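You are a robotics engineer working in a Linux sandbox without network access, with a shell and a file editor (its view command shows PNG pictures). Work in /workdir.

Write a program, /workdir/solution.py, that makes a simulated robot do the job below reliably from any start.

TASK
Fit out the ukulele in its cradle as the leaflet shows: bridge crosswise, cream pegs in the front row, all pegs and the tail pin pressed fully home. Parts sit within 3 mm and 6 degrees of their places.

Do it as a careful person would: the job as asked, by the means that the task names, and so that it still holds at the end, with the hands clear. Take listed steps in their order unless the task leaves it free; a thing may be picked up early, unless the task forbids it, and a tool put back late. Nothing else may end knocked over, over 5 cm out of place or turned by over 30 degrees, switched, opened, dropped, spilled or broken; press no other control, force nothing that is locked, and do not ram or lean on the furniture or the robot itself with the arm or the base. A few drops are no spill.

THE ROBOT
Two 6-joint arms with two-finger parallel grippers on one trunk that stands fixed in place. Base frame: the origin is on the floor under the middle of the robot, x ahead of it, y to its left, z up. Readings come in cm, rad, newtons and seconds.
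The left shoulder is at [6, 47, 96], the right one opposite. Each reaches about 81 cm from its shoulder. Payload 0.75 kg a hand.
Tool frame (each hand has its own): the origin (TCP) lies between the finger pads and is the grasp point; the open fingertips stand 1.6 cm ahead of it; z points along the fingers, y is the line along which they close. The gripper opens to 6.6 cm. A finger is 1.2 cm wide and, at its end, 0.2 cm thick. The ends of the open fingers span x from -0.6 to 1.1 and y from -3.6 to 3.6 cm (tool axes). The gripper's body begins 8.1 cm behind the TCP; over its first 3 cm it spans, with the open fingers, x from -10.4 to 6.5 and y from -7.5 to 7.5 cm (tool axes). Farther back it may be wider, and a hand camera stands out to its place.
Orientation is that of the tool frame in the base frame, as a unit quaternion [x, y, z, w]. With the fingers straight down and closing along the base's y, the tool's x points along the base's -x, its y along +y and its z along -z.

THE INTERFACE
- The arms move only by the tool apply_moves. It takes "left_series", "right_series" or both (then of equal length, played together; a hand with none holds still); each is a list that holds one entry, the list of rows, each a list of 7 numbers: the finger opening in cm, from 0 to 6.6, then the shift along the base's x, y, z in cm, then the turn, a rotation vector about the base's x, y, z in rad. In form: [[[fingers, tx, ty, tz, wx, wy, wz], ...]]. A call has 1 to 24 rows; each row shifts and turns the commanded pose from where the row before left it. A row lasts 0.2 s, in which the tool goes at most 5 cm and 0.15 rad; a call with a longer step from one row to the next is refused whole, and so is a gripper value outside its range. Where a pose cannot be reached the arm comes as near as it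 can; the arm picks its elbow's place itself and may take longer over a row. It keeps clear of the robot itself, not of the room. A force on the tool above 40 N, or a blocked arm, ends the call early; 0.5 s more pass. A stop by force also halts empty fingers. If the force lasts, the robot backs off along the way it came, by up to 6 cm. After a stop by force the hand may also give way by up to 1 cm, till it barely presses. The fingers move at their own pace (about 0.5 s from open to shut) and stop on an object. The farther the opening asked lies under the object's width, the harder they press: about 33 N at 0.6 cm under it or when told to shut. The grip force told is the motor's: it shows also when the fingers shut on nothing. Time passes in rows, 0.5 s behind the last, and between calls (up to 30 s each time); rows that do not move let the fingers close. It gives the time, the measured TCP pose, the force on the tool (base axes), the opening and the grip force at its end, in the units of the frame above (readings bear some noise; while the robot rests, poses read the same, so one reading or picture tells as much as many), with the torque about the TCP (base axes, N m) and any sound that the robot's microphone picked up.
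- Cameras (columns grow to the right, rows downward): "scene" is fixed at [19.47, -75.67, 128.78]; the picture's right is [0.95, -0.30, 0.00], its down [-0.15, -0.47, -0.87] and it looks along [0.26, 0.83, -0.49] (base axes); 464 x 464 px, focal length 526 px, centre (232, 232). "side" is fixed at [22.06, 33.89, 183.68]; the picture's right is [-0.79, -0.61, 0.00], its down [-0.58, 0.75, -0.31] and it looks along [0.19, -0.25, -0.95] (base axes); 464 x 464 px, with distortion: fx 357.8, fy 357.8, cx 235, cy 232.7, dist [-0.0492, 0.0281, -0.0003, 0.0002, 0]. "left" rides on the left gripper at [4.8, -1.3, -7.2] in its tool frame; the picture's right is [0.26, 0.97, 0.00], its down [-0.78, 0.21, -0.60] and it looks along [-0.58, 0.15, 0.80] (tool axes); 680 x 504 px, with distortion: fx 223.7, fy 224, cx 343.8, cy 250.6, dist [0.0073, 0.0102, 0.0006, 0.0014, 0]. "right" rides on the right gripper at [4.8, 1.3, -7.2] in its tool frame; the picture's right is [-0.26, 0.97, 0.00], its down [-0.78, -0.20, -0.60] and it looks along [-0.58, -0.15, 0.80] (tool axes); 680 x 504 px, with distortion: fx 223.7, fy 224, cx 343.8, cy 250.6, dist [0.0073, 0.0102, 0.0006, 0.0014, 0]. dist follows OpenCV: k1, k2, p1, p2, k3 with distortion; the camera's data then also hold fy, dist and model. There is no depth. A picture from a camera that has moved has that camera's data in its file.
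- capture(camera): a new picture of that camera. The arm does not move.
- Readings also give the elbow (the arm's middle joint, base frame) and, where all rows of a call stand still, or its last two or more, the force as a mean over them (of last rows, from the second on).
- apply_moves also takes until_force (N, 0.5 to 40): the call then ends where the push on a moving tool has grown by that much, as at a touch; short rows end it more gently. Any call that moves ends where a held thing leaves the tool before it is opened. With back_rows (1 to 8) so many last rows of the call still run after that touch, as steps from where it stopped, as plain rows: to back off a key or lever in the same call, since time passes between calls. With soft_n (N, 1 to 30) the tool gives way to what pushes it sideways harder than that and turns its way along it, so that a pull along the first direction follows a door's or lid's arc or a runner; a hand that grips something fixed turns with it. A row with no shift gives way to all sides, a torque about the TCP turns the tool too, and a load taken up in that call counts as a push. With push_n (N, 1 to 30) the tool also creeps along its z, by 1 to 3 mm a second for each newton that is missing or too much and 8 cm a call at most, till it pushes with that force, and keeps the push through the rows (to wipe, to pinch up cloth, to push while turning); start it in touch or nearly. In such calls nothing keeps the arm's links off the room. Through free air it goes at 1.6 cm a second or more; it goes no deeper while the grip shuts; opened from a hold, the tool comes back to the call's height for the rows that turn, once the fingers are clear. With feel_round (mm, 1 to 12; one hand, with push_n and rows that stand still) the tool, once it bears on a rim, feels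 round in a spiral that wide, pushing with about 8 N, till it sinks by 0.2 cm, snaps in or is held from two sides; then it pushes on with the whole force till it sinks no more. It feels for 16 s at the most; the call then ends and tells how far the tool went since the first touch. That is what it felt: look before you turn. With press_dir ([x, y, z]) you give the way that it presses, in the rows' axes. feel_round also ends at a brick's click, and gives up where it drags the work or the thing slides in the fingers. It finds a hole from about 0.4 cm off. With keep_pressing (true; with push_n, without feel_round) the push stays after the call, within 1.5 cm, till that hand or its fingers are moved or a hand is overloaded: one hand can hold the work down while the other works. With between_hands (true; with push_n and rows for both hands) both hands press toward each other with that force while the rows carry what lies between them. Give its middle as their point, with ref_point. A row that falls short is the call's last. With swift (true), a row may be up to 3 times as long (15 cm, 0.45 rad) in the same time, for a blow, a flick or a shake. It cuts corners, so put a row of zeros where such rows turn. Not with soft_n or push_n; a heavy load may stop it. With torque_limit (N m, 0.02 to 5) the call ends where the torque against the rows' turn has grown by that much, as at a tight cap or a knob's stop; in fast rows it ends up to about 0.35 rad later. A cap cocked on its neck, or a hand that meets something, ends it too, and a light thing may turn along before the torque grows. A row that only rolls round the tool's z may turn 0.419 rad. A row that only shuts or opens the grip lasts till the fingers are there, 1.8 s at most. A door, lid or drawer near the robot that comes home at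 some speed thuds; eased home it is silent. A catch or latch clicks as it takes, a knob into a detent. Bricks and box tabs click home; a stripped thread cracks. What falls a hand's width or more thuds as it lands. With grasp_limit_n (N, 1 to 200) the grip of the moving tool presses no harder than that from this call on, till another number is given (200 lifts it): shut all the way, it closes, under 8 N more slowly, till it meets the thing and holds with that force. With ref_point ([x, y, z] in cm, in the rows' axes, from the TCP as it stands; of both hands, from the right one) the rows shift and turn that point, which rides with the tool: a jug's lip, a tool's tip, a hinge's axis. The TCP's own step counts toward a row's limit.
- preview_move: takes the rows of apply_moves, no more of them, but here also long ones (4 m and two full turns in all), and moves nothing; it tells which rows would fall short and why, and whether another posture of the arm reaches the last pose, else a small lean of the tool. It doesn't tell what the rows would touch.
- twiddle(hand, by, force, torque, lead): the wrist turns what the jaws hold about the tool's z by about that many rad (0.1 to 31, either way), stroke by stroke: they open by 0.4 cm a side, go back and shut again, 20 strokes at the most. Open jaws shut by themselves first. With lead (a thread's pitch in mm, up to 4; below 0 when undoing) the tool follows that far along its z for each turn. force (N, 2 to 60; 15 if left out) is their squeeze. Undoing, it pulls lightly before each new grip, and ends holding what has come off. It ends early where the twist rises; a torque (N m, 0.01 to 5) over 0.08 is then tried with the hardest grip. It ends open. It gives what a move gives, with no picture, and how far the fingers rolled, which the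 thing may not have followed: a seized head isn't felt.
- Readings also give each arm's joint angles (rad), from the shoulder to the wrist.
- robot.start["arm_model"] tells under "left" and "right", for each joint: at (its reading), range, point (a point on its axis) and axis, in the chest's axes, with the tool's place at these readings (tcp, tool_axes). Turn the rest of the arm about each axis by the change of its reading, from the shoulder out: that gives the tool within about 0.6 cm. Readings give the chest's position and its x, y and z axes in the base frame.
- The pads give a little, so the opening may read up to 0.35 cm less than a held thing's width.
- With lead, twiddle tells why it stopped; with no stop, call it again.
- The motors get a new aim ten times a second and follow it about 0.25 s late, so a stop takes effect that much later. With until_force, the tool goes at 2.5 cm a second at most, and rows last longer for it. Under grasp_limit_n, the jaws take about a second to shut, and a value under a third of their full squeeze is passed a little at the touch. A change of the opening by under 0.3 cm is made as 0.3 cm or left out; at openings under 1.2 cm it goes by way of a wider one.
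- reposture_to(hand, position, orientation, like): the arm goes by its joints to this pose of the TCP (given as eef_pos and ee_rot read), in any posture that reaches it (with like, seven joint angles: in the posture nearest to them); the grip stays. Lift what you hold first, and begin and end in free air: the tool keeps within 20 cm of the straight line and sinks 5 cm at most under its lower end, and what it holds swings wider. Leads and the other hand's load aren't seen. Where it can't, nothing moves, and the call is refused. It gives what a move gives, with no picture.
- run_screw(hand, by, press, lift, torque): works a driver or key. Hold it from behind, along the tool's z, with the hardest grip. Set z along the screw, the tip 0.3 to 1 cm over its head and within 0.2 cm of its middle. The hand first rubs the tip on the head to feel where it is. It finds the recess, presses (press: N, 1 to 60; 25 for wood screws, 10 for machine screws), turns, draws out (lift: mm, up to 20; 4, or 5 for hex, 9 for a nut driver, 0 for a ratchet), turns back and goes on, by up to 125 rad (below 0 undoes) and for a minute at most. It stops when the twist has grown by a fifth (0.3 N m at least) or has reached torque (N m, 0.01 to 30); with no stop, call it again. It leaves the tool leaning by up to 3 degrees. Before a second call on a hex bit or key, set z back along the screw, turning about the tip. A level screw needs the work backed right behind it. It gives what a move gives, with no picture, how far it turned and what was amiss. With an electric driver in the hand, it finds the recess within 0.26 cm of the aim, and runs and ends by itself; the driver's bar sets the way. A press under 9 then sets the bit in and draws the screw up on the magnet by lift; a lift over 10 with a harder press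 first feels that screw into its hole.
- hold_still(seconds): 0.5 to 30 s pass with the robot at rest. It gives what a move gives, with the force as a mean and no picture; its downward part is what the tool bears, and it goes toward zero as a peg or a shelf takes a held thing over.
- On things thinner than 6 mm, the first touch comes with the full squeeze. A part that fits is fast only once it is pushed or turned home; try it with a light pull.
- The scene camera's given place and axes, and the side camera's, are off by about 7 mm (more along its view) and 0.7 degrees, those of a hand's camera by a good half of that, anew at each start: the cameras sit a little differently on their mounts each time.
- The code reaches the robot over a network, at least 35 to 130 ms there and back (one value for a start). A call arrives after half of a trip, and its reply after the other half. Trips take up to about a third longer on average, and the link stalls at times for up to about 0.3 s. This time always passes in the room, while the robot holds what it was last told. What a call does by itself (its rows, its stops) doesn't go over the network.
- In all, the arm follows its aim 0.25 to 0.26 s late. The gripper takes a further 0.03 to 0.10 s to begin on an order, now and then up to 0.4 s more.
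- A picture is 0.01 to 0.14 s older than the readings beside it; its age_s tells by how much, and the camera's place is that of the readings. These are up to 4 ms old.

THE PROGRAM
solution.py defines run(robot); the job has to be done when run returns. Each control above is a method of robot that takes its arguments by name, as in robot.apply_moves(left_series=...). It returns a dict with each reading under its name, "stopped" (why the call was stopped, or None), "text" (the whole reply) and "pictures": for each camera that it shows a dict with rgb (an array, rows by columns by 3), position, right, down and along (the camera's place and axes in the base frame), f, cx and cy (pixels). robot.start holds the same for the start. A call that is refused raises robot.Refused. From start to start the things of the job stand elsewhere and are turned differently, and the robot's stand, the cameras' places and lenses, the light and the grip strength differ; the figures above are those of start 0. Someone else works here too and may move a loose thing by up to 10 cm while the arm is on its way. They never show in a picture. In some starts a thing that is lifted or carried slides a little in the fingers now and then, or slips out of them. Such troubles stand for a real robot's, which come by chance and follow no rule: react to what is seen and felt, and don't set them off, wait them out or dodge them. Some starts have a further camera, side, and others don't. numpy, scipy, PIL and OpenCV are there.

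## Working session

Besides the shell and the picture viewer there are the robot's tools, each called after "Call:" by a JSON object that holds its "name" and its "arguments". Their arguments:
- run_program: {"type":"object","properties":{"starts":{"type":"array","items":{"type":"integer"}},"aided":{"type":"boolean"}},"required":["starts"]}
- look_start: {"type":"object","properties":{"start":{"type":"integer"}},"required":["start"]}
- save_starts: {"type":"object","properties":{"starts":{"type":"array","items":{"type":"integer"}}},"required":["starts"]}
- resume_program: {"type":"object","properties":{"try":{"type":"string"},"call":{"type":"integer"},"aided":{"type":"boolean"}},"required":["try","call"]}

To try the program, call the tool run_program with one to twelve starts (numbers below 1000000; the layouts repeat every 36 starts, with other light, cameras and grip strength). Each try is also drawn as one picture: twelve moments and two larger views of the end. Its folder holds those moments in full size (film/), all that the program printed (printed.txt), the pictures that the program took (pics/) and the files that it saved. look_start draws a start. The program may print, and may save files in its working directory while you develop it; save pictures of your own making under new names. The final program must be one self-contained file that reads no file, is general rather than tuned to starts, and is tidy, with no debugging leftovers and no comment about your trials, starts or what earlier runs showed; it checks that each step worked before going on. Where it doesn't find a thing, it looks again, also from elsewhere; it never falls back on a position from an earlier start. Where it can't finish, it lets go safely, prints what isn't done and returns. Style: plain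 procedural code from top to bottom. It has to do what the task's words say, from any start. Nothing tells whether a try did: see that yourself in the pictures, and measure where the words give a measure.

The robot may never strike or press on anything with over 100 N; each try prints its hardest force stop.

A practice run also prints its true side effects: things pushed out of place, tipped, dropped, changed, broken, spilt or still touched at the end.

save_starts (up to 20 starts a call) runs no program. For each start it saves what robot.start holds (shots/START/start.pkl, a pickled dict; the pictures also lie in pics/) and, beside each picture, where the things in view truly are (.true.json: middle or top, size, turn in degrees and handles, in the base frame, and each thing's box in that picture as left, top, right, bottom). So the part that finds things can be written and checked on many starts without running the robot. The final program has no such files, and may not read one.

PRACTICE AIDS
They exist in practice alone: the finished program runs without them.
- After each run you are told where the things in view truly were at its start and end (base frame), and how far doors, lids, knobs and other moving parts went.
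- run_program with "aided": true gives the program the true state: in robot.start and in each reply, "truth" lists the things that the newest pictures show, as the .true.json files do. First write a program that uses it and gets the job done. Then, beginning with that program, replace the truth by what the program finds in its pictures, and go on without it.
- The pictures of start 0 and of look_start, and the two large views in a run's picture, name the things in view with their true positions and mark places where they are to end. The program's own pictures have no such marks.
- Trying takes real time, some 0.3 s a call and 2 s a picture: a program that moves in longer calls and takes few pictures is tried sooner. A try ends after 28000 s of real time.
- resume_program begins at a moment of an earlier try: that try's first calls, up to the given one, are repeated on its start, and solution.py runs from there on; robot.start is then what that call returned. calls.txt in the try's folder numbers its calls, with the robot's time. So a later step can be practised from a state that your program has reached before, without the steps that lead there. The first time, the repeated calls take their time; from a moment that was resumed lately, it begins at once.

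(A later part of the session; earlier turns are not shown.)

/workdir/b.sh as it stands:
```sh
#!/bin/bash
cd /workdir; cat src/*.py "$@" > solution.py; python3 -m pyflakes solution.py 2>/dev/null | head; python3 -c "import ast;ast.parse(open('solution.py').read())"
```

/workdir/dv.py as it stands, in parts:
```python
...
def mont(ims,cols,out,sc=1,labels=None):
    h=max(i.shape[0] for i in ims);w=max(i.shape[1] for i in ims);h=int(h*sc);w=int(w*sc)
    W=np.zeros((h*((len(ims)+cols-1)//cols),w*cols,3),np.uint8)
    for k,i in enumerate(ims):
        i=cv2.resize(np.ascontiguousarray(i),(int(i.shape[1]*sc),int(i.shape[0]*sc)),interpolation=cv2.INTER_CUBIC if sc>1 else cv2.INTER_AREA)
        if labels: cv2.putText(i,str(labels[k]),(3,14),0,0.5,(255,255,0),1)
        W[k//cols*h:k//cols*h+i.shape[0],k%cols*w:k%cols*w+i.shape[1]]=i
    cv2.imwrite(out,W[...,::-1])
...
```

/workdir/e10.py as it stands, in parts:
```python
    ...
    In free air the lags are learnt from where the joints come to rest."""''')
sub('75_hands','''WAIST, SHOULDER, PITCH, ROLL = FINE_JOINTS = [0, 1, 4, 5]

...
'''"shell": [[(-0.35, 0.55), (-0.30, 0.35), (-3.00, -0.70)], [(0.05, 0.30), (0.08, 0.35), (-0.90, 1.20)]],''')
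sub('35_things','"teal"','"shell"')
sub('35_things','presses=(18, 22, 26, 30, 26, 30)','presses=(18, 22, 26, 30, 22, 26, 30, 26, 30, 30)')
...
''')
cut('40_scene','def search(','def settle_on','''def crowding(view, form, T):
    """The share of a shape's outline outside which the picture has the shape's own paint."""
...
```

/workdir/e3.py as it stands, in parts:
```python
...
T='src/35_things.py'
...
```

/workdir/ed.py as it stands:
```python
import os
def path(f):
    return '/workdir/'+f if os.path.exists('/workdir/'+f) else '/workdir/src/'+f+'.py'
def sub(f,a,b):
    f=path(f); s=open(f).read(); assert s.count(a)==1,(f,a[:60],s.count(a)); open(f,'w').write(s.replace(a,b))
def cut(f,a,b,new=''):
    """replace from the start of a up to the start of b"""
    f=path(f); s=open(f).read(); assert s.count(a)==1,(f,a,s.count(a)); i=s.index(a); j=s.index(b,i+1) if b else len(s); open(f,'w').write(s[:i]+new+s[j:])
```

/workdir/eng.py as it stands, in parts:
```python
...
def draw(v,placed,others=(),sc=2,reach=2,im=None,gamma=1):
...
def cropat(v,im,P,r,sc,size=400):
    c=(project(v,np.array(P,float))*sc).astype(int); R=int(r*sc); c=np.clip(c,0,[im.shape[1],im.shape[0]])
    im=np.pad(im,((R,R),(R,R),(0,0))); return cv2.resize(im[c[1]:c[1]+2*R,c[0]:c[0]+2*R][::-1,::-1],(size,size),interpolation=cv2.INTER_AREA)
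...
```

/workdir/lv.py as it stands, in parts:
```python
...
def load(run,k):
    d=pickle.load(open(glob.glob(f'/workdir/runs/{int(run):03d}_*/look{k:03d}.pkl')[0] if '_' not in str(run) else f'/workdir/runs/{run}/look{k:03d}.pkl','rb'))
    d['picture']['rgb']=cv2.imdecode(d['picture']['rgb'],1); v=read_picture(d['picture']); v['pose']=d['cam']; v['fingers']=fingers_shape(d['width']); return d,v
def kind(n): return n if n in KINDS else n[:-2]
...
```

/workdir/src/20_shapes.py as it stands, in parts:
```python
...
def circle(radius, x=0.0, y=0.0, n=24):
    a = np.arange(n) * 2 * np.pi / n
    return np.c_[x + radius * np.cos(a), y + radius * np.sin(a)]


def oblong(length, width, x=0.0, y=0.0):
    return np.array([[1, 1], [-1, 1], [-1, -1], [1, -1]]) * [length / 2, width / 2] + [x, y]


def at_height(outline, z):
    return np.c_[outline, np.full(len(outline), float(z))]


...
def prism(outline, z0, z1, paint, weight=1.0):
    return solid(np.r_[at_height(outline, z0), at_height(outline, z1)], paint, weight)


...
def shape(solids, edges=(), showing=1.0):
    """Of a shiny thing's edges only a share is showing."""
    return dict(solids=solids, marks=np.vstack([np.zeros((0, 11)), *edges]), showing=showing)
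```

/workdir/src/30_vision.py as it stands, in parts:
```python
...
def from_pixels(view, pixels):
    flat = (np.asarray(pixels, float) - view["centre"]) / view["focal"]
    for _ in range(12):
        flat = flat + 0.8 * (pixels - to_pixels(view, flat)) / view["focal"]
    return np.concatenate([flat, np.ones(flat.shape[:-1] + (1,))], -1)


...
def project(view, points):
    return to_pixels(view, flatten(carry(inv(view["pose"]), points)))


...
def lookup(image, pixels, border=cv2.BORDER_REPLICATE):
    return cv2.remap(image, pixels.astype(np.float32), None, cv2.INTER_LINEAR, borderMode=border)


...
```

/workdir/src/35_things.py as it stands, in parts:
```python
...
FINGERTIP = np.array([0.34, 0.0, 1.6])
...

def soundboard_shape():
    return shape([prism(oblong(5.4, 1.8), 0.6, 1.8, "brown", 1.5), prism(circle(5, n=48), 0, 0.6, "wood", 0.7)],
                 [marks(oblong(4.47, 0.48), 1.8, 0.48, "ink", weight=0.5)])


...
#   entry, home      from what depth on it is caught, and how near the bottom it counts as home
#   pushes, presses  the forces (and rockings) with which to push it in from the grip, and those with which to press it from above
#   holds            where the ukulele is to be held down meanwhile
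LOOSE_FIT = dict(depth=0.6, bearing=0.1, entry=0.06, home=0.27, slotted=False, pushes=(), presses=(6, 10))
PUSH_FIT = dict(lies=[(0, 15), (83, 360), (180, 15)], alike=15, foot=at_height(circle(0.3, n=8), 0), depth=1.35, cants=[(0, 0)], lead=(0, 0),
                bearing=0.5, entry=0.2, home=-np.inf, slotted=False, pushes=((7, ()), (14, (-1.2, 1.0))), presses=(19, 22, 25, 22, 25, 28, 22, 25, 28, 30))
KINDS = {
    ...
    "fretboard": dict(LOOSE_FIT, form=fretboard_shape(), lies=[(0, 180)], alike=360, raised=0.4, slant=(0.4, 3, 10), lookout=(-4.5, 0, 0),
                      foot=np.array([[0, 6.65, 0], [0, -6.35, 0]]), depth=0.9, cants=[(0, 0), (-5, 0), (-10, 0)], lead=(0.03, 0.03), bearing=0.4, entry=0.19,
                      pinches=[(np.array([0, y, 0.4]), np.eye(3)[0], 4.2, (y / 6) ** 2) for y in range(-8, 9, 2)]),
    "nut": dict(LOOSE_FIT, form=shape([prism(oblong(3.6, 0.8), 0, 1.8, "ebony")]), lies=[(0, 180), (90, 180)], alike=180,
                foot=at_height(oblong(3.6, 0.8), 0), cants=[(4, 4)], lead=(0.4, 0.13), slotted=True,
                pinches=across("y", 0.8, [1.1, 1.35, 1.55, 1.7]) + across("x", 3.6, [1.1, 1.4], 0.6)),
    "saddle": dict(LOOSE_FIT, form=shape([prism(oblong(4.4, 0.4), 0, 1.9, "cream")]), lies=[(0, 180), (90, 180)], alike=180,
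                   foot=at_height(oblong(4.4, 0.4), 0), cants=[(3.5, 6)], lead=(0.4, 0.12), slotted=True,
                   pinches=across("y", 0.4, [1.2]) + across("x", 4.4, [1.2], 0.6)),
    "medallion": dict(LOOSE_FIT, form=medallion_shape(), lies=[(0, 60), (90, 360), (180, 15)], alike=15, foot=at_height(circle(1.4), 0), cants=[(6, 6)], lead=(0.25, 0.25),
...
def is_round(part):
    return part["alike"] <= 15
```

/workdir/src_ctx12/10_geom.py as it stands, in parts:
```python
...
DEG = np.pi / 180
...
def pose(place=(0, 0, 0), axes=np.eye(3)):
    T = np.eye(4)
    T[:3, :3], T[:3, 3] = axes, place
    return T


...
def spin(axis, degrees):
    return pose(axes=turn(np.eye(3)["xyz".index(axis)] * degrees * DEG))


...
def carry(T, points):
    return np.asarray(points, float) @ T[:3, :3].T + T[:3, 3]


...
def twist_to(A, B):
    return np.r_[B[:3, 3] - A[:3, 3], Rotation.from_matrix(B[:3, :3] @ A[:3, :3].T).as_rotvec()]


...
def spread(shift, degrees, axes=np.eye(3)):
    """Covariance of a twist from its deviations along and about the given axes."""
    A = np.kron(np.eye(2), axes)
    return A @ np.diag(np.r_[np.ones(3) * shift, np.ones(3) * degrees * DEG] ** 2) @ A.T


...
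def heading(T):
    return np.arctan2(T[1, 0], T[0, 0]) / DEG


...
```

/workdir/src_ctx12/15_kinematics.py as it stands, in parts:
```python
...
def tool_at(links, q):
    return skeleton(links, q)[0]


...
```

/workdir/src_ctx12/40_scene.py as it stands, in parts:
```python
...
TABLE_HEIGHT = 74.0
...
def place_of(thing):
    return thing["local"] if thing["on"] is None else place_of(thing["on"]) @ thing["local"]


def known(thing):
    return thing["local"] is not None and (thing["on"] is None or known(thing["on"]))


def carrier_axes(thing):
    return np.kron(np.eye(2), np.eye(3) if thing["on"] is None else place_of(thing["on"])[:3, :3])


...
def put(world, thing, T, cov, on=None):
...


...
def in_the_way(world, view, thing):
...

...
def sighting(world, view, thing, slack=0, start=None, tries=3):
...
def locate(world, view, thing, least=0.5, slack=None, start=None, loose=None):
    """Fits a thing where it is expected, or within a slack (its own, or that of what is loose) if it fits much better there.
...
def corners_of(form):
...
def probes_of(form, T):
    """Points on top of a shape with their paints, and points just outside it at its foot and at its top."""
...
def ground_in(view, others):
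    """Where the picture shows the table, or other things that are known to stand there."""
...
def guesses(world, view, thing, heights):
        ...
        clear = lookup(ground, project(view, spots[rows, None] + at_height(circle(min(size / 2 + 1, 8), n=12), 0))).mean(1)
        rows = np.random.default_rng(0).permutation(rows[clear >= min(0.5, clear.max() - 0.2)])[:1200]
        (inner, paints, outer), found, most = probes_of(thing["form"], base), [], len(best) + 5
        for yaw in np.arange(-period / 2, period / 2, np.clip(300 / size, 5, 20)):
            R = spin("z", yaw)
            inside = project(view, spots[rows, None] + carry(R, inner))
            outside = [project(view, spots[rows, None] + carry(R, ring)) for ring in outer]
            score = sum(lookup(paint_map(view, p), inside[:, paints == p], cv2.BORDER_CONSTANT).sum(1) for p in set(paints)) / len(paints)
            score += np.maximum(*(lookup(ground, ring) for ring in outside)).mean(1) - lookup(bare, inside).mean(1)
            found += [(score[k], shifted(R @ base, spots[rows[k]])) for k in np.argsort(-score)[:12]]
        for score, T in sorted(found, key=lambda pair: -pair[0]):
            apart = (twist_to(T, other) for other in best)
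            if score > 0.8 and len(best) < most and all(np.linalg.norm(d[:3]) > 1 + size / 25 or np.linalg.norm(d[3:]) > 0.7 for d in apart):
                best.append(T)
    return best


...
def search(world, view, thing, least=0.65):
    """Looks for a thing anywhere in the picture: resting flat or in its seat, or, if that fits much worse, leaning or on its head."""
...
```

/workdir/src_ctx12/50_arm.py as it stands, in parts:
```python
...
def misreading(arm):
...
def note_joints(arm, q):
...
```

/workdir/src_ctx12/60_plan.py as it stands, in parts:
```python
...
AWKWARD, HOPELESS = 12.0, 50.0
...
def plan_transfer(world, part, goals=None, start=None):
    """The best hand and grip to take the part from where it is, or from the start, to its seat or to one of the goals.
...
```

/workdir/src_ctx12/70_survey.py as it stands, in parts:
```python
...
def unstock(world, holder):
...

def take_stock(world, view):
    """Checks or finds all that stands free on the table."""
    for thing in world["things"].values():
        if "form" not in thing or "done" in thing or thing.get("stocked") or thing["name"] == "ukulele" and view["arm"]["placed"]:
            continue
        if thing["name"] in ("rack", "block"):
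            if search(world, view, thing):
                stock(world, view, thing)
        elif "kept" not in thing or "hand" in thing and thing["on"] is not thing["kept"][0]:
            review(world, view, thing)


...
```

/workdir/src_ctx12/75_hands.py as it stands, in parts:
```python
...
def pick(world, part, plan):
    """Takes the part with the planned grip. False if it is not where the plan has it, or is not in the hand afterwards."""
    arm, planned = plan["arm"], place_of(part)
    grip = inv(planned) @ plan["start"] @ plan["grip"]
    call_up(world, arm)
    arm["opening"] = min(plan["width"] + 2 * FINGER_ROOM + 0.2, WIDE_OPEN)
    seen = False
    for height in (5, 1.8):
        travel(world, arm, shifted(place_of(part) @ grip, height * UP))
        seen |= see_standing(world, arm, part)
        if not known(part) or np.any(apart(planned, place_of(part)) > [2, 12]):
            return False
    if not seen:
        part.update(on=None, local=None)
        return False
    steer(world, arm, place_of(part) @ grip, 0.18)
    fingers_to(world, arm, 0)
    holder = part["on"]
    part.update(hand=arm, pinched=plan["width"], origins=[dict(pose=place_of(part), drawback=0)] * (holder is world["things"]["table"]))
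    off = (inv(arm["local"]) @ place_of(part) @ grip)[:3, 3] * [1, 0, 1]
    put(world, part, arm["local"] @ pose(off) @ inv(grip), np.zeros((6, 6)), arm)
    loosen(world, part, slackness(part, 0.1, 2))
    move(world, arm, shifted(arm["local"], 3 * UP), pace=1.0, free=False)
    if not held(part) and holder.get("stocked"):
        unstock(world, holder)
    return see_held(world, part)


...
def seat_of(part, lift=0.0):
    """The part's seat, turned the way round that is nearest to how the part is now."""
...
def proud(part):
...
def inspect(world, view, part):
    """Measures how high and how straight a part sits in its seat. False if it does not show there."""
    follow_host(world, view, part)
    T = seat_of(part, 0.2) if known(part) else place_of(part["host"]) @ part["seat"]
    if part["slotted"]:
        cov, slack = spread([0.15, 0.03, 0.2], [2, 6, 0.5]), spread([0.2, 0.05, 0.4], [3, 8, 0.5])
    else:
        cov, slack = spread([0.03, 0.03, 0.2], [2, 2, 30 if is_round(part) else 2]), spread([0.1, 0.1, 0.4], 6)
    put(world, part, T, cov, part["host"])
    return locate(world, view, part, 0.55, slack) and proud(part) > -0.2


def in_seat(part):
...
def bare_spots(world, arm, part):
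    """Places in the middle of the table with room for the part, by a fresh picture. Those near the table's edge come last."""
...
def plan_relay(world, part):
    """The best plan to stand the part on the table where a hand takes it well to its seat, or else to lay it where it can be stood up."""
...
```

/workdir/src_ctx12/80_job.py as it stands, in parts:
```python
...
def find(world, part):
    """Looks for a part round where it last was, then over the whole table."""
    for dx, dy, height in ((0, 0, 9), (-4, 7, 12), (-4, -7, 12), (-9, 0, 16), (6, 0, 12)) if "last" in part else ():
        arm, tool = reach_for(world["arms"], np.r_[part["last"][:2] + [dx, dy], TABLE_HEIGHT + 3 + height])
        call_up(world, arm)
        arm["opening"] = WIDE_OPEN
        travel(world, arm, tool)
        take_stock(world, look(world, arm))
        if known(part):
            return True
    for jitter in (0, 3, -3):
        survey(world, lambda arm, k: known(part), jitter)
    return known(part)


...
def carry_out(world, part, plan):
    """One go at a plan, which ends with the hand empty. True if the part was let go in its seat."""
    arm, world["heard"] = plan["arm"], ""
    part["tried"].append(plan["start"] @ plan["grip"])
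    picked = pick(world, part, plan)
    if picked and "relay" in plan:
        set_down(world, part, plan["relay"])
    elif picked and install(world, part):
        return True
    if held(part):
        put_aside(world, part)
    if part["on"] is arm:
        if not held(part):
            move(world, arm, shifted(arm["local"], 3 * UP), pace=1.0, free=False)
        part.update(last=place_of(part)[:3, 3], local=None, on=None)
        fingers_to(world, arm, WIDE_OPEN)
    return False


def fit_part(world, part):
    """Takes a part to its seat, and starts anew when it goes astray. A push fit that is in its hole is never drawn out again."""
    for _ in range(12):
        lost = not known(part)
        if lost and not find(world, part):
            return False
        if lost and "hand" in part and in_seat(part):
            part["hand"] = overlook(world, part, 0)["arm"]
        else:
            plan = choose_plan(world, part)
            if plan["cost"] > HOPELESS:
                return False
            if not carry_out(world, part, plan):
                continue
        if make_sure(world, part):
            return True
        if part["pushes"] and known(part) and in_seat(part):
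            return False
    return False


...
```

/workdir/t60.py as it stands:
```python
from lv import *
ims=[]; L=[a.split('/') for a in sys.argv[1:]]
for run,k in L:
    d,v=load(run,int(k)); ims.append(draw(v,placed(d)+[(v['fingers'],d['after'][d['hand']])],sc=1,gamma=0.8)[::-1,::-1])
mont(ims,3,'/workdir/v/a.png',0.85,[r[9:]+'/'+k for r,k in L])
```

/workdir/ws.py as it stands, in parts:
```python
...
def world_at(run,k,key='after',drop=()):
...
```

```bash
cd /workdir && (python3 t35.py ghost > /tmp/a.txt 2>&1 &  python3 t35.py reg $(ls runs | grep ^036) > /tmp/b.txt 2>&1; wait); cat /tmp/a.txt; cat /tmp/b.txt
```

```text
021_start19 48 True [ 55.81 -24.58  77.27] 0 True 0.93
021_start19 52 False
021_start19 54 True [ 55.76 -24.58  77.28] 0 True 0.82
021_start19 55 False
021_start19 70 True [ 55.54 -24.49  77.78] 0 False 0.79
021_start19 73 True [ 55.77 -24.6   77.26] 0 True 0.93
021_start19 80 False
021_start19 82 True [ 55.73 -24.59  77.27] 0 True 0.86
021_start19 83 False
021_start14 75 True [59.03 -1.29 77.14] 0 True 0.96
021_start14 76 True [59.06 -1.32 77.14] 0 True 0.88
021_start14 79 True [58.9  -1.39 77.17] 0 True 0.97
021_start14 82 True [58.98 -1.31 77.22] 0 True 0.95
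021_start19 128 False
021_start19 129 False
021_start19 130 False
021_start19 131 False
021_start19 132 False
start200 0  sou 0.0 c0.97 nut 0.0 c0.97
start200 1  blo 0.1 c0.96 fre 0.1 c0.95 med 0.0 c0.58
start200 2  med 0.1 c0.76
start200 5  rac 0.0 c1.00
start201 0  sou 0.1 c0.98
start201 1  blo 0.1 c0.88 fre 0.3 c0.91 nut 0.0 c0.76 med 0.1 c0.51
start201 2  med 0.1 c0.68
start201 5  rac 0.0 c1.00
start202 0  sou 0.1 c0.97 nut 0.0 c0.93
start202 1  blo 0.1 c0.89 fre 0.3 c0.93 med 0.0 c0.73 med 0.0 c0.47
start202 5  rac 0.1 c1.00
start203 0  rac MISS c0.47 sou 0.2 c0.97 fre 0.1 c0.91
start203 1  med 0.1 c0.80 med 0.0 c0.77
start203 2  blo 0.0 c1.00
start204 0  sou 0.8 c0.89 nut 0.0 c0.91
start204 1  blo 0.2 c0.96 fre 0.3 c0.91 med 0.0 c0.71
start204 5  rac 0.1 c1.00
start204 7  med 0.0 c0.48
start205 0  sou 0.0 c0.96
start205 1  blo 0.1 c0.99 fre 0.1 c0.96 med 0.1 c0.76 med 0.1 c0.71
start205 2  nut 0.0 c0.95
start205 5  rac 0.0 c1.00
start206 0  sou 0.5 c0.98
start206 1  blo 0.1 c0.95 fre 0.5 c0.91 nut 0.0 c0.93 med 0.0 c0.59
start206 2  med 0.0 c0.73
start206 5  rac 0.0 c1.00
start207 0  sou 0.1 c0.96 fre 0.2 c0.87 med 0.2 c0.54
start207 1  blo 0.5 c0.95 nut 0.0 c0.85
start207 2  med 0.0 c0.74
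start207 4  rac 0.1 c1.00
start209 0  sou 0.0 c0.92
start209 1  fre 0.4 c0.93
start209 2  blo 0.0 c1.00 nut 0.0 c0.93 med 0.0 c0.67
start209 5  rac 0.1 c1.00
start209 7  med 0.0 c0.78
start211 0  sou 0.0 c0.98 fre 9.2 c0.04 med 7.3 c0.70 med 0.1 c0.49
start211 1  blo 0.2 c0.98 nut 0.1 c0.74
start211 5  rac 0.0 c0.95
```

```bash
cd /workdir && rm -f v/a.png; python3 t60.py 036_start211/0 036_start211/1 036_start203/0 036_start203/2 036_start203/62 036_start204/0; python3 - <<'E'
from lv import *
for k in (0,1,2):
    d,v=load('036_start211',k)
    print(k,{n:(T[:3,3].round(1).tolist(),round(heading(T))) for n,T in d['after'].items() if n in ('fretboard','medallion 1','medallion 2','table')})
E
```

```text
0 {'table': ([50.0, 0.0, 74.0], 0), 'fretboard': ([80.3, 54.9, 74.4], -93), 'medallion 1': ([53.0, 23.5, 74.0], 29), 'medallion 2': ([45.7, 24.0, 74.0], -6)}
1 {'table': ([50.0, 0.0, 74.0], 0), 'fretboard': ([34.5, -2.0, 74.5], 16), 'medallion 1': ([52.7, 23.7, 74.0], 30), 'medallion 2': ([45.4, 24.0, 74.0], -4)}
2 {'table': ([50.0, 0.0, 74.0], 0), 'fretboard': ([34.7, -2.3, 74.5], 17), 'medallion 1': ([52.4, 23.7, 74.0], 31), 'medallion 2': ([45.2, 23.9, 74.0], -3)}
```

View /workdir/v/a.png

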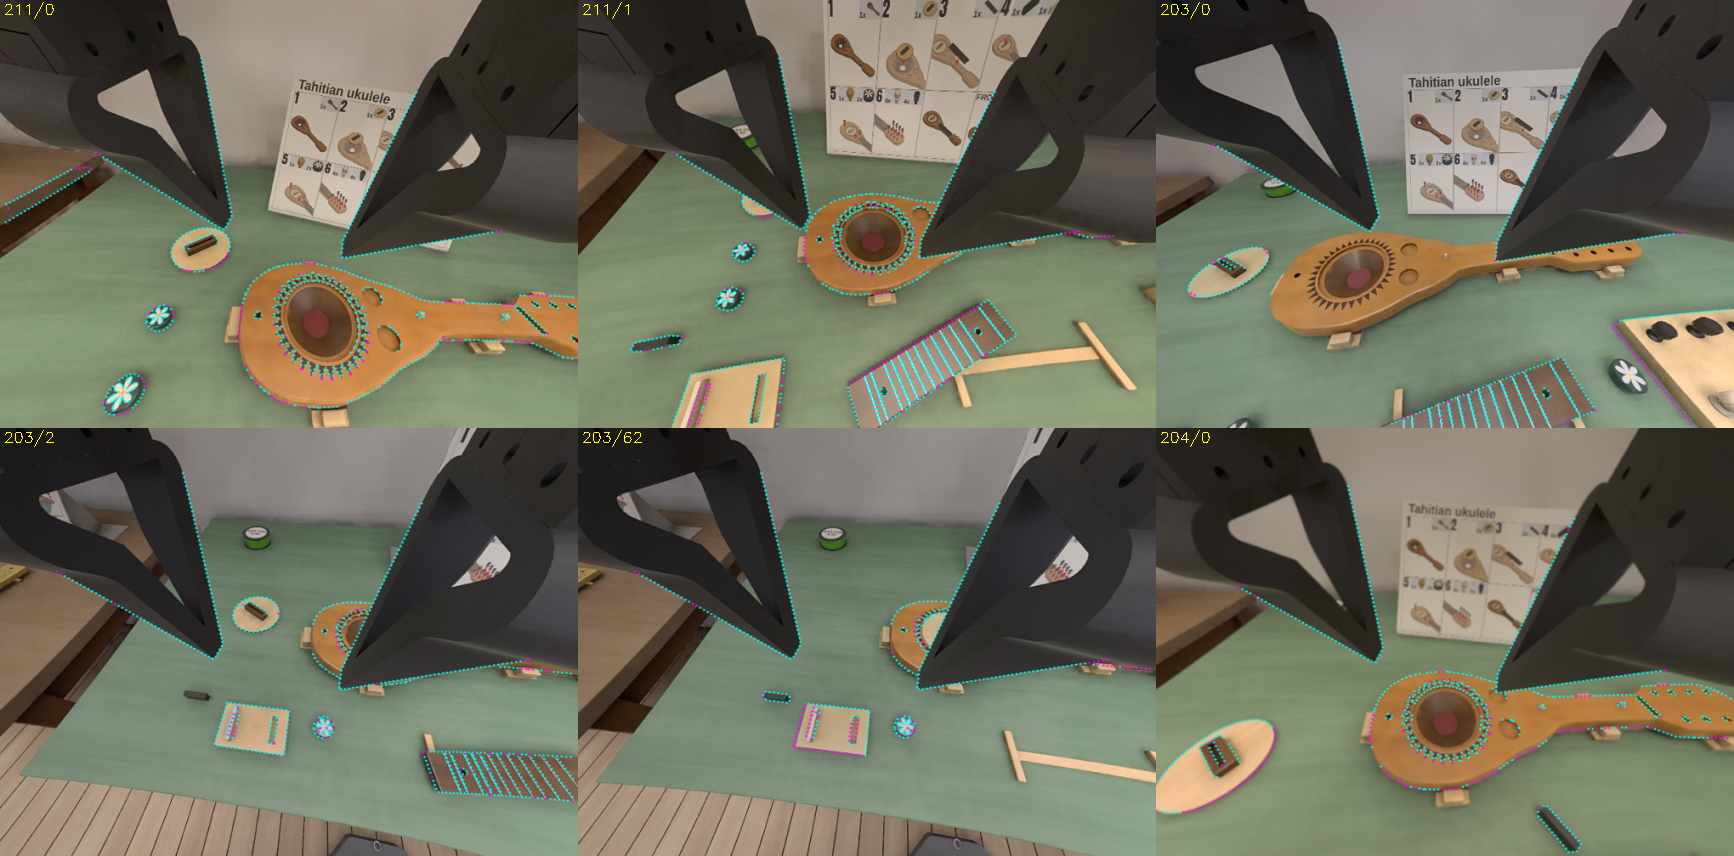

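```bash
cd /workdir && cat > t69.py <<'E'
from ws import *
w,v,D=world_at('036_start203',58); t=w['things']['fretboard']; U=place_of(w['things']['ukulele'])
for a in w['arms']:
    if a is not v['arm']: put(w,a,tool_at(a['links'],a['q']),spread(0.3,1))
v['arm']['q']=D['q']
print('as logged',plan_transfer(w,t)['cost'])
for roll in (-15,-8,0,8,15):
    put(w,t,U@t['seat']@pose([0.3,0.3,0.9])@spin('y',roll),spread(0.05,0.3),w['things']['table']); p=plan_transfer(w,t); print(roll,round(p['cost'],1),p['arm']['name'],(p['grip']@pose(FINGERTIP))[:3,3].round(1))
put(w,t,U@t['seat'],spread(0.05,0.3),w['things']['table'])
n=w['things']['nut']; put(w,n,pose([47.5,49.7,74])@spin('z',-91),spread(0.05,0.3),w['things']['table']); print('nut',plan_transfer(w,n)['cost'])
put(w,t,D['after']['fretboard'],spread(0.05,0.3),w['things']['table']); print('nut, board askew',plan_transfer(w,n)['cost'])
# ground round finds
def ring(w,v,t,T):
    c=carry(T,corners_of(t['form'])); base=pose([0,0,0],T[:3,:3]); _,_,outer=probes_of(t['form'],base); g=ground_in(v,in_the_way(w,v,t))
    return np.maximum(*(lookup(g,project(v,(r+T[:3,3])[None])) for r in outer)).mean()
for run in [r for r in sorted(os.listdir('runs')) if r[:3] in('036','031')]:
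    out=''
    for k in range(8):
        D,_=load(run,k); new=[n for n in D['after'] if n not in D['before'] and kind(n) in('ukulele','soundboard','fretboard','nut','medallion','rack','block')]
        for n in new:
            w,v,D=world_at(run,k,drop=[m for m in D['after'] if m in new or 'peg' in m or 'pin' in m or m=='saddle']); out+=' %s %.2f'%(n[:3],ring(w,v,w['things'][n],D['after'][n]))
    print(run[4:],out)
E
sed -i '1a import os' t69.py; python3 t69.py
```

```text
as logged 186.4558483162848
-15 7.0 left [0.  8.  0.4]
-8 8.8 left [0.  8.  0.4]
0 25.3 left [0.  8.  0.4]
8 136.5 left [0.  8.  0.4]
15 182.5 left [0.  8.  0.4]
nut 166.42851826680874
nut, board askew 166.42851826680874
start100  uku 0.85 sou 0.99 fre 0.65 nut 1.00 blo 0.96 med 1.00 med 1.00 rac 0.99
start104  rac 0.55 sou 0.85 fre 0.90 nut 1.00 uku 0.81 med 1.00 med 1.00 blo 0.97
start107  uku 0.77 sou 0.90 med 1.00 med 1.00 blo 0.86 fre 0.80 nut 1.00 rac 1.00
start109  sou 0.84 fre 0.65 uku 0.82 nut 1.00 blo 0.98 med 1.00 med 1.00 rac 0.96
start115  uku 0.82 sou 0.97 blo 0.99 fre 0.86 med 1.00 med 1.00 rac 1.00
start116  rac 0.51 sou 0.82 fre 0.70 med 1.00 uku 0.82 blo 0.88 nut 1.00 med 1.00
start130  uku 0.76 sou 0.92 nut 1.00 blo 0.95 fre 0.89 med 1.00 med 1.00 rac 1.00
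start135  sou 1.00 fre 0.73 uku 0.85 blo 0.88 nut 1.00 med 1.00 med 1.00 rac 0.91
start142  uku 0.89 sou 0.97 fre 0.65 blo 1.00 nut 1.00 med 1.00 rac 0.98 med 1.00
start153  sou 0.93 blo 0.85 fre 0.79 med 0.95 uku 0.86 med 1.00 rac 0.98 nut 0.98
start200  uku 0.81 sou 1.00 nut 0.98 blo 0.98 fre 0.89 med 1.00 med 1.00 rac 1.00
start201  uku 0.74 sou 1.00 blo 0.83 fre 0.77 nut 1.00 med 1.00 med 1.00 rac 0.93
start202  uku 0.80 sou 0.93 nut 1.00 blo 0.93 fre 0.89 med 1.00 med 1.00 rac 1.00
start203  rac 0.58 sou 0.87 fre 0.73 uku 0.80 med 1.00 med 1.00 blo 0.99
start204  uku 0.82 sou 0.91 nut 1.00 blo 0.99 fre 0.98 med 1.00 rac 1.00 med 1.00
start205  uku 0.83 sou 1.00 blo 0.87 fre 0.92 med 0.93 med 0.99 nut 1.00 rac 0.88
start206  uku 0.69 sou 0.99 blo 1.00 fre 0.90 nut 1.00 med 1.00 med 1.00 rac 1.00
start207  sou 1.00 fre 0.70 med 1.00 uku 0.83 blo 0.94 nut 1.00 med 1.00 rac 0.89
start209  sou 1.00 uku 0.80 fre 0.97 blo 0.98 nut 1.00 med 0.98 rac 0.99 med 0.99
start211  uku 0.85 sou 0.96 fre 0.00 med 1.00 med 1.00 blo 0.80 nut 1.00 rac 0.74
```

```bash
cd /workdir && cat > t70.py <<'E'
from ws import *
import eng
w,v,D=world_at('036_start203',63); t=w['things']['fretboard']; U=place_of(w['things']['ukulele'])
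for a in w['arms']:
    if a is not v['arm']: put(w,a,tool_at(a['links'],a['q']),spread(0.3,1))
note_joints(v['arm'],D['q']); v['arm']['local']=D['after']['left']
print(misreading(v['arm']))
eng.call_up=lambda *a:0; eng.travel=lambda *a:0; eng.look=lambda *a:v
n=w['things']['nut']
print([s[:2].tolist() for s in bare_spots(w,v['arm'],n)])
for name,T in (('askew',D['after']['fretboard']),('seated',U@t['seat'])):
    put(w,t,T,spread(0.05,0.3),w['things']['table']); p=plan_relay(w,n); print(name,p['cost'],p['arm']['name'],p['goal'][:3,3])
    put(w,n,pose([40,0,74]),spread(0.05,0.3),w['things']['table']); print([round(plan_transfer(w,n,None,pose([40,0,74])@spin('z',y))['cost'],1) for y in range(0,180,45)]); put(w,n,D['after']['nut'],spread(0.05,0.3),w['things']['table'])
E
python3 t70.py; grep -h "pick nut" runs/0[23]*/log.txt | awk '{print $5,$7,$9,$11,$12}' | sort -k2 -n | tail -25 | tr '\n' ';'
```

```text
[-0.13  -0.55  -0.362  0.08  -0.022 -0.022]
[[48.0, 0.0], [48.0, 6.0], [54.0, 0.0], [54.0, 6.0], [50.0, 12.0], [42.0, -8.0], [48.0, 18.0], [46.0, 24.0], [42.0, 20.0]]
askew 22.22837406565116 left [48.     0.    74.039]
[np.float64(24.5), np.float64(35.0), np.float64(21.7), np.float64(106.2)]
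seated 2.788453702436193 left [48.     0.    74.039]
[np.float64(2.3), np.float64(7.6), np.float64(2.6), np.float64(4.8)]
right 7.53 3.6 50.94 False;right 7.53 3.6 50.95 False;right 7.54 3.6 50.94 False;right 7.54 3.6 50.96 False;right 7.54 3.6 50.99 False;right 7.58 3.6 50.95 False;right 7.61 3.6 50.95 False;right 8.1 0.8 40.97 False;left 9.96 0.8 5.0 True;right 10.25 3.6 -40.88 False;left 10.29 3.6 55.0 True;right 10.57 0.8 40.85 False;right 11.43 0.8 40.85 False;right 11.44 0.8 35.97 False;right 11.61 0.8 40.88 False;right 13.1 0.8 45.84 False;right 13.23 3.6 -40.0 True;left 14.68 3.6 55.0 True;left 14.82 3.6 10.0 True;left 16.65 3.6 10.0 True;left 17.2 3.6 15.0 True;right 20.36 3.6 55.87 False;right 20.38 3.6 55.85 False;right 21.16 3.6 55.85 False;right 21.16 3.6 55.87 False;
```

```bash
cd /workdir && cat > t71.py <<'E'
from ws import *
ims=[]
for k in (58,60):
    w,v,D=world_at('036_start203',k); t=w['things']['fretboard']; t['hand']=v['arm']
    print(inspect(w,v,t), 'proud %.2f'%proud(t), twist_to(seat_of(t),place_of(t))*[1,1,1,1/DEG,1/DEG,1/DEG], sighting(w,v,t)['share'],in_seat(t))
    F=place_of(t); im=draw(v,[(t['form'],F)],[(v['fingers'],v['arm']['local'])],sc=4,gamma=0.6); ims.append(cropat(v,im,carry(F,[0,4,0.8]),100,4,800))
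    t['local']=None; w['begun']=True; print(' search',search(w,v,t), known(t) and (twist_to(seat_of(t),place_of(t))*[1,1,1,1/DEG,1/DEG,1/DEG], sighting(w,v,t)['share']))
mont(ims,2,'/workdir/v/a.png',1,[58,60])
E
rm -f v/a.png; python3 t71.py
```

```text
True proud 0.30 [ 0.016 -0.007  0.078 -1.927  2.88  -1.706] 0.6518526727675363 True
 search True (array([-0.187,  0.81 ,  0.785, -0.239, 21.725, -1.047]), np.float64(0.8918123256775118))
True proud 1.09 [ 0.062  0.12   0.859 -1.553 21.317 -2.197] 0.9890554722251341 True
 search True (array([ 0.812,  0.211, -0.038,  0.075, 20.235, -0.224]), np.float64(0.9871274930128936))
```

View /workdir/v/a.png

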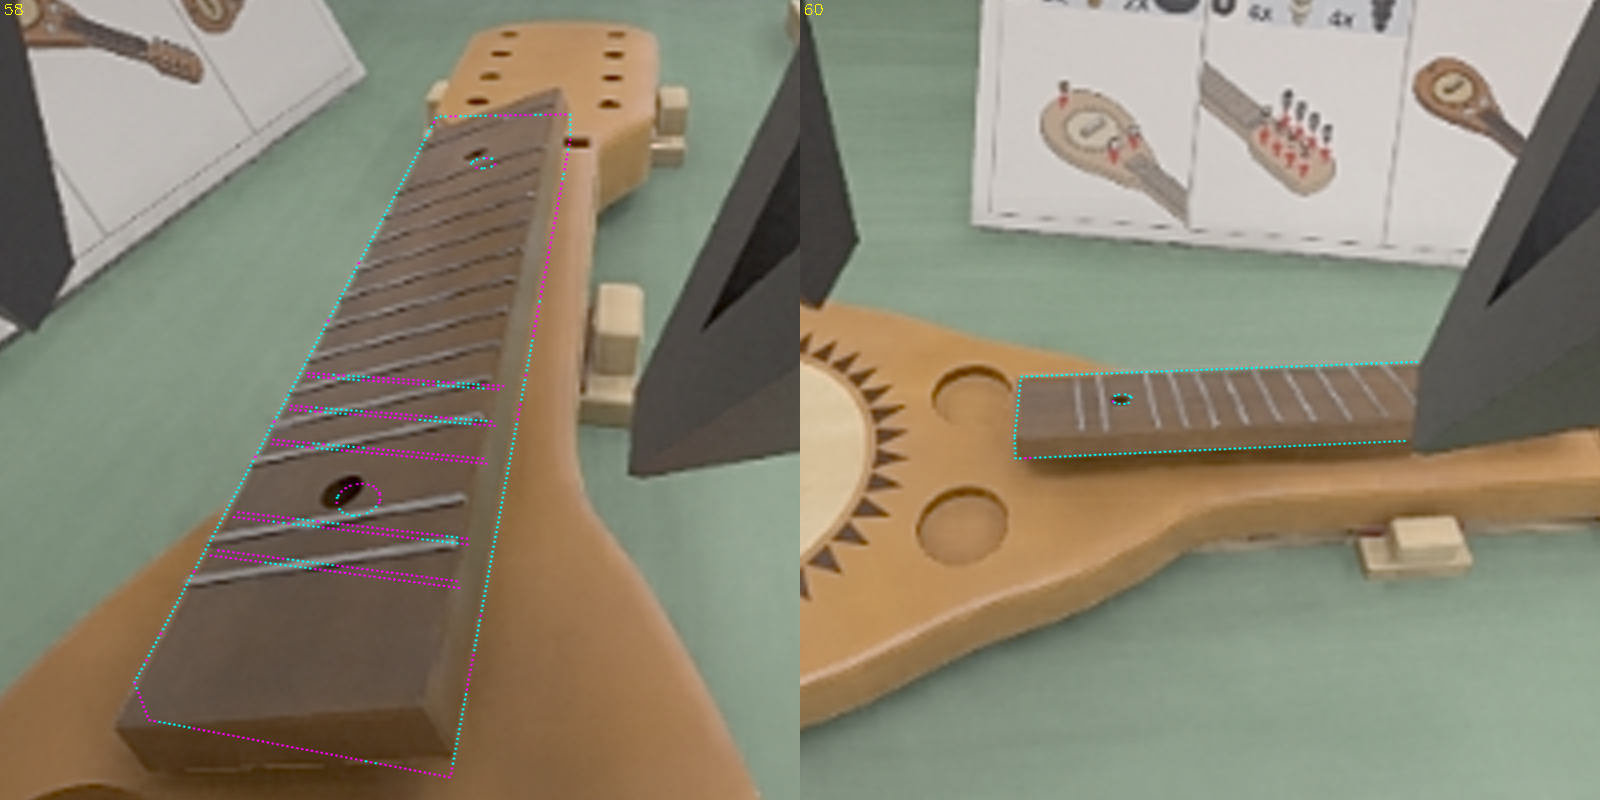

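```bash
cd /workdir && python3 - <<'E'
from ed import *
sub('75_hands','''    if part["slotted"]:
        cov, slack = spread([0.15, 0.03, 0.2], [2, 6, 0.5]), spread([0.2, 0.05, 0.4], [3, 8, 0.5])
    else:
        cov, slack = spread([0.03, 0.03, 0.2], [2, 2, 30 if is_round(part) else 2]), spread([0.1, 0.1, 0.4], 6)
    put(world, part, T, cov, part["host"])
    return locate(world, view, part, 0.55, slack) and proud(part) > -0.2''','''    put(world, part, T, part["play"] + spread(0, [0, 0, 30 * is_round(part)]), part["host"])
    return locate(world, view, part, 0.55, part["askew"]) and proud(part) > -0.2''')
sub('35_things','''#   pushes, presses  the forces''','''#   play, askew      the covariance of its pose in its seat, and of what it may be off if it has not got in
#   pushes, presses  the forces''')
sub('35_things','''LOOSE_FIT = dict(depth=0.6, bearing=0.1, entry=0.06, home=0.27, slotted=False, pushes=(), presses=(6, 10))
PUSH_FIT = dict(lies=[(0, 15), (83, 360), (180, 15)], alike=15, foot=at_height(circle(0.3, n=8), 0), depth=1.35, cants=[(0, 0)], lead=(0, 0),
                bearing=0.5, entry=0.2, home=-np.inf, slotted=False, pushes=''','''LOOSE_FIT = dict(depth=0.6, bearing=0.1, entry=0.06, home=0.27, slotted=False, pushes=(), presses=(6, 10),
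                 play=spread([0.03, 0.03, 0.2], 2), askew=spread([0.1, 0.1, 0.4], 6))
SLOT_FIT = dict(LOOSE_FIT, lies=[(0, 180), (90, 180)], alike=180, slotted=True,
                play=spread([0.15, 0.03, 0.2], [2, 6, 0.5]), askew=spread([0.2, 0.05, 0.4], [3, 8, 0.5]))
PUSH_FIT = dict(LOOSE_FIT, lies=[(0, 15), (83, 360), (180, 15)], alike=15, foot=at_height(circle(0.3, n=8), 0), depth=1.35, cants=[(0, 0)], lead=(0, 0),
                bearing=0.5, entry=0.2, home=-np.inf, pushes=''')
sub('35_things','''    "nut": dict(LOOSE_FIT, form=shape([prism(oblong(3.6, 0.8), 0, 1.8, "ebony")]), lies=[(0, 180), (90, 180)], alike=180,
                foot=at_height(oblong(3.6, 0.8), 0), cants=[(4, 4)], lead=(0.4, 0.13), slotted=True,
''','''    "nut": dict(SLOT_FIT, form=shape([prism(oblong(3.6, 0.8), 0, 1.8, "ebony")]), foot=at_height(oblong(3.6, 0.8), 0), cants=[(4, 4)], lead=(0.4, 0.13),
''')
sub('35_things','''    "saddle": dict(LOOSE_FIT, form=shape([prism(oblong(4.4, 0.4), 0, 1.9, "cream")]), lies=[(0, 180), (90, 180)], alike=180,
                   foot=at_height(oblong(4.4, 0.4), 0), cants=[(3.5, 6)], lead=(0.4, 0.12), slotted=True,
''','''    "saddle": dict(SLOT_FIT, form=shape([prism(oblong(4.4, 0.4), 0, 1.9, "cream")]), foot=at_height(oblong(4.4, 0.4), 0), cants=[(3.5, 6)], lead=(0.4, 0.12),
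''')
sub('35_things','''bearing=0.4, entry=0.19,
''','''bearing=0.4, entry=0.19,
                      askew=spread([0.3, 0.4, 0.5], [3, 14, 3]), tries=8,
''')
sub('40_scene','''            score += np.maximum(*(lookup(ground, ring) for ring in outside)).mean(1) - lookup(bare, inside).mean(1)
''','''            ringed = np.maximum(*(lookup(ground, ring) for ring in outside)).mean(1)
            score += ringed - (ringed < 0.25) - lookup(bare, inside).mean(1)
''')
sub('80_job','''    for _ in range(12):
        lost = not known(part)''','''    doubts = 0
    for _ in range(12):
        lost = not known(part)''')
sub('80_job','''            if plan["cost"] > HOPELESS:
                return False
''','''            if plan["cost"] > HOPELESS:
                doubts += 1
                if doubts > 2:
                    return False
                forget(part)
                continue
''')
sub('75_hands','''        if not seen:
            part.update(last=place_of(part)[:3, 3], local=None)
''','''        if not seen:
            forget(part)
''')
sub('80_job','''        part.update(last=place_of(part)[:3, 3], local=None, on=None)
''','''        forget(part)
''')
sub('75_hands','''    if not seen:
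        part.update(on=None, local=None)
''','''    if not seen:
        forget(part)
''')
sub('40_scene','''def carrier_axes(thing):''','''def forget(thing):
    thing.update(last=place_of(thing)[:3, 3], on=None, local=None)


def carrier_axes(thing):''')
E
grep -n '"on"\]' src/*.py | cut -c1-190; python3 t71.py
```

```text
src/40_scene.py:18:    return thing["local"] if thing["on"] is None else place_of(thing["on"]) @ thing["local"]
src/40_scene.py:22:    return thing["local"] is not None and (thing["on"] is None or known(thing["on"]))
src/40_scene.py:30:    return np.kron(np.eye(2), np.eye(3) if thing["on"] is None else place_of(thing["on"])[:3, :3])
src/40_scene.py:51:        thing = thing["on"]
src/70_survey.py:29:    shares = np.array([[fit(view, part["form"], place_of(holder["on"]) @ way @ part["kept"][1], spread(0.2, 1), fingers, tries=1)["share"]
src/70_survey.py:46:        if part["on"] is holder:
src/70_survey.py:58:        elif "kept" not in thing or "hand" in thing and thing["on"] is not thing["kept"][0]:
src/75_hands.py:11:    tool = part["on"]["local"]
src/75_hands.py:17:    return "hand" in part and part["on"] is part["hand"] and part["hand"]["width"] > 0.5 * part["pinched"]
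src/75_hands.py:40:    view, holder = look(world, arm), part["on"]
src/75_hands.py:44:    shown = sum(locate(world, view, thing) for thing in world["things"].values() if holder is thing or holder is thing["on"])
src/75_hands.py:68:    holder = part["on"]
src/75_hands.py:336:    travel(world, arm, pointing(arm, *STATIONS[arm["name"]][1]), part if part["on"] is arm else None)
src/80_job.py:44:    if part["on"] is arm:
True proud 0.78 [ 0.358  0.52   0.712 -0.273 21.58  -0.437] 0.890227089435067 False
 search False False
True proud 0.87 [ 0.291  0.558  0.814 -0.226 22.022 -0.439] 0.9890447627015531 False
 search True (array([ 1.003,  0.6  , -0.034,  0.158, 20.103,  0.02 ]), np.float64(0.9869624441715977))
```

```bash
cd /workdir && python3 - <<'E'
from ed import *
sub('40_scene','''def forget(thing):
    thing.update(last=place_of(thing)[:3, 3], on=None, local=None)


''','')
sub('70_survey','''def take_stock(world, view):''','''def forget(world, part):
    """Marks a part as lost, and with it the holder that it stood in."""
    support = part["on"]
    part.update(last=place_of(part)[:3, 3], on=None, local=None)
    if support.get("stocked"):
        unstock(world, support)


def take_stock(world, view):''')
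for f in ('75_hands','80_job'):
    s=open(path(f)).read().replace('forget(part)','forget(world, part)'); open(path(f),'w').write(s)
sub('80_job','np.r_[part["last"][:2] + [dx, dy], TABLE_HEIGHT + 3 + height]','np.r_[np.clip(part["last"][:2] + [dx, dy], (26, -52), (70, 52)), TABLE_HEIGHT + 3 + height]')
E
(python3 t66.py fretboard $(ls runs | grep ^036) > /tmp/a.txt 2>&1 & python3 t66.py fretboard $(ls runs | grep ^031) > /tmp/b.txt 2>&1; wait); cat /tmp/a.txt /tmp/b.txt
```

```text
start200 16:0.91 17:0.95 18:0.92 19:0.93 20:0.91
start201 18:0.91 19:0.94(J0.4/0 from 0.21) 20:0.94 21:0.95 22:0.94
start202 16:0.94 17:0.93 18:0.93 19:0.92 20:0.95
start203 18:0.82 19:0.81 20:0.81 21:0.72 22:0.74 23:0.78 24:0.71(J0.0/4 from 0.45) 25:0.72 26:0.62 27:0.85 28:0.69(J0.7/9 from 0.31) 29:0.91(J0.6/1 from 0.65)
start203 34:0.87 35:0.85 36:0.81 37:0.74 38:0.77 39:0.73 40:0.64(J0.0/4 from 0.40) 41:0.78 42:0.50 43:0.77(J0.1/5 from 0.57) 44:0.76(J0.1/3 from 0.57) 45:0.84
start204 18:0.95 19:0.93 20:0.95 21:0.96 22:0.96
start205 16:0.84 17:0.85 18:0.88 19:0.83 20:0.83
start206 16:0.92 17:0.94 18:0.96 19:0.91 20:0.94
start207 16:0.95 17:0.73 18:0.76 19:0.75 20:0.69
start209 19:0.86(J0.2/0 from 0.86) 20:0.87 21:0.90 22:0.90 23:0.85
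start211 18:0.96 19:0.96 20:0.92 21:0.93 22:0.96
start100 17:0.91 18:0.94 19:0.95 20:0.94 21:0.95
start104 16:0.71(J0.2/1 from 0.70) 17:0.70 18:0.78 19:0.70 20:0.80 21:0.74(J0.0/4 from 0.49) 22:0.72 23:0.64 24:0.76 25:0.72(J0.1/4 from 0.38) 26:0.79 27:0.73
start104 41:0.80 42:0.70 43:0.73 44:0.71 45:0.65 46:0.73
start107 18:0.94 19:0.92 20:0.91 21:0.91 22:0.91 23:0.90 24:0.91 25:0.88(J0.3/1 from 0.63) 26:0.89 27:0.93 28:0.88
start109 16:0.80 17:0.83 18:0.85 19:0.71 20:0.67
start115 18:0.96 19:0.92 20:0.88 21:0.90 22:0.93
start116 16:0.88 17:0.87 18:0.86 19:0.79 20:0.82
start130 20:0.92 21:0.96 22:0.94 23:0.93 24:0.94
start135 17:0.95 18:0.76 19:0.76 20:0.83 21:0.77
start142 20:0.92 21:0.91 22:0.85 23:0.86 24:0.90 25:0.88 26:0.89
start153 18:0.90 19:0.97 20:0.89 21:0.88 22:0.93
```

```bash
cd /workdir && ./b.sh dev/hooks.py
```

```text
(no output)
```

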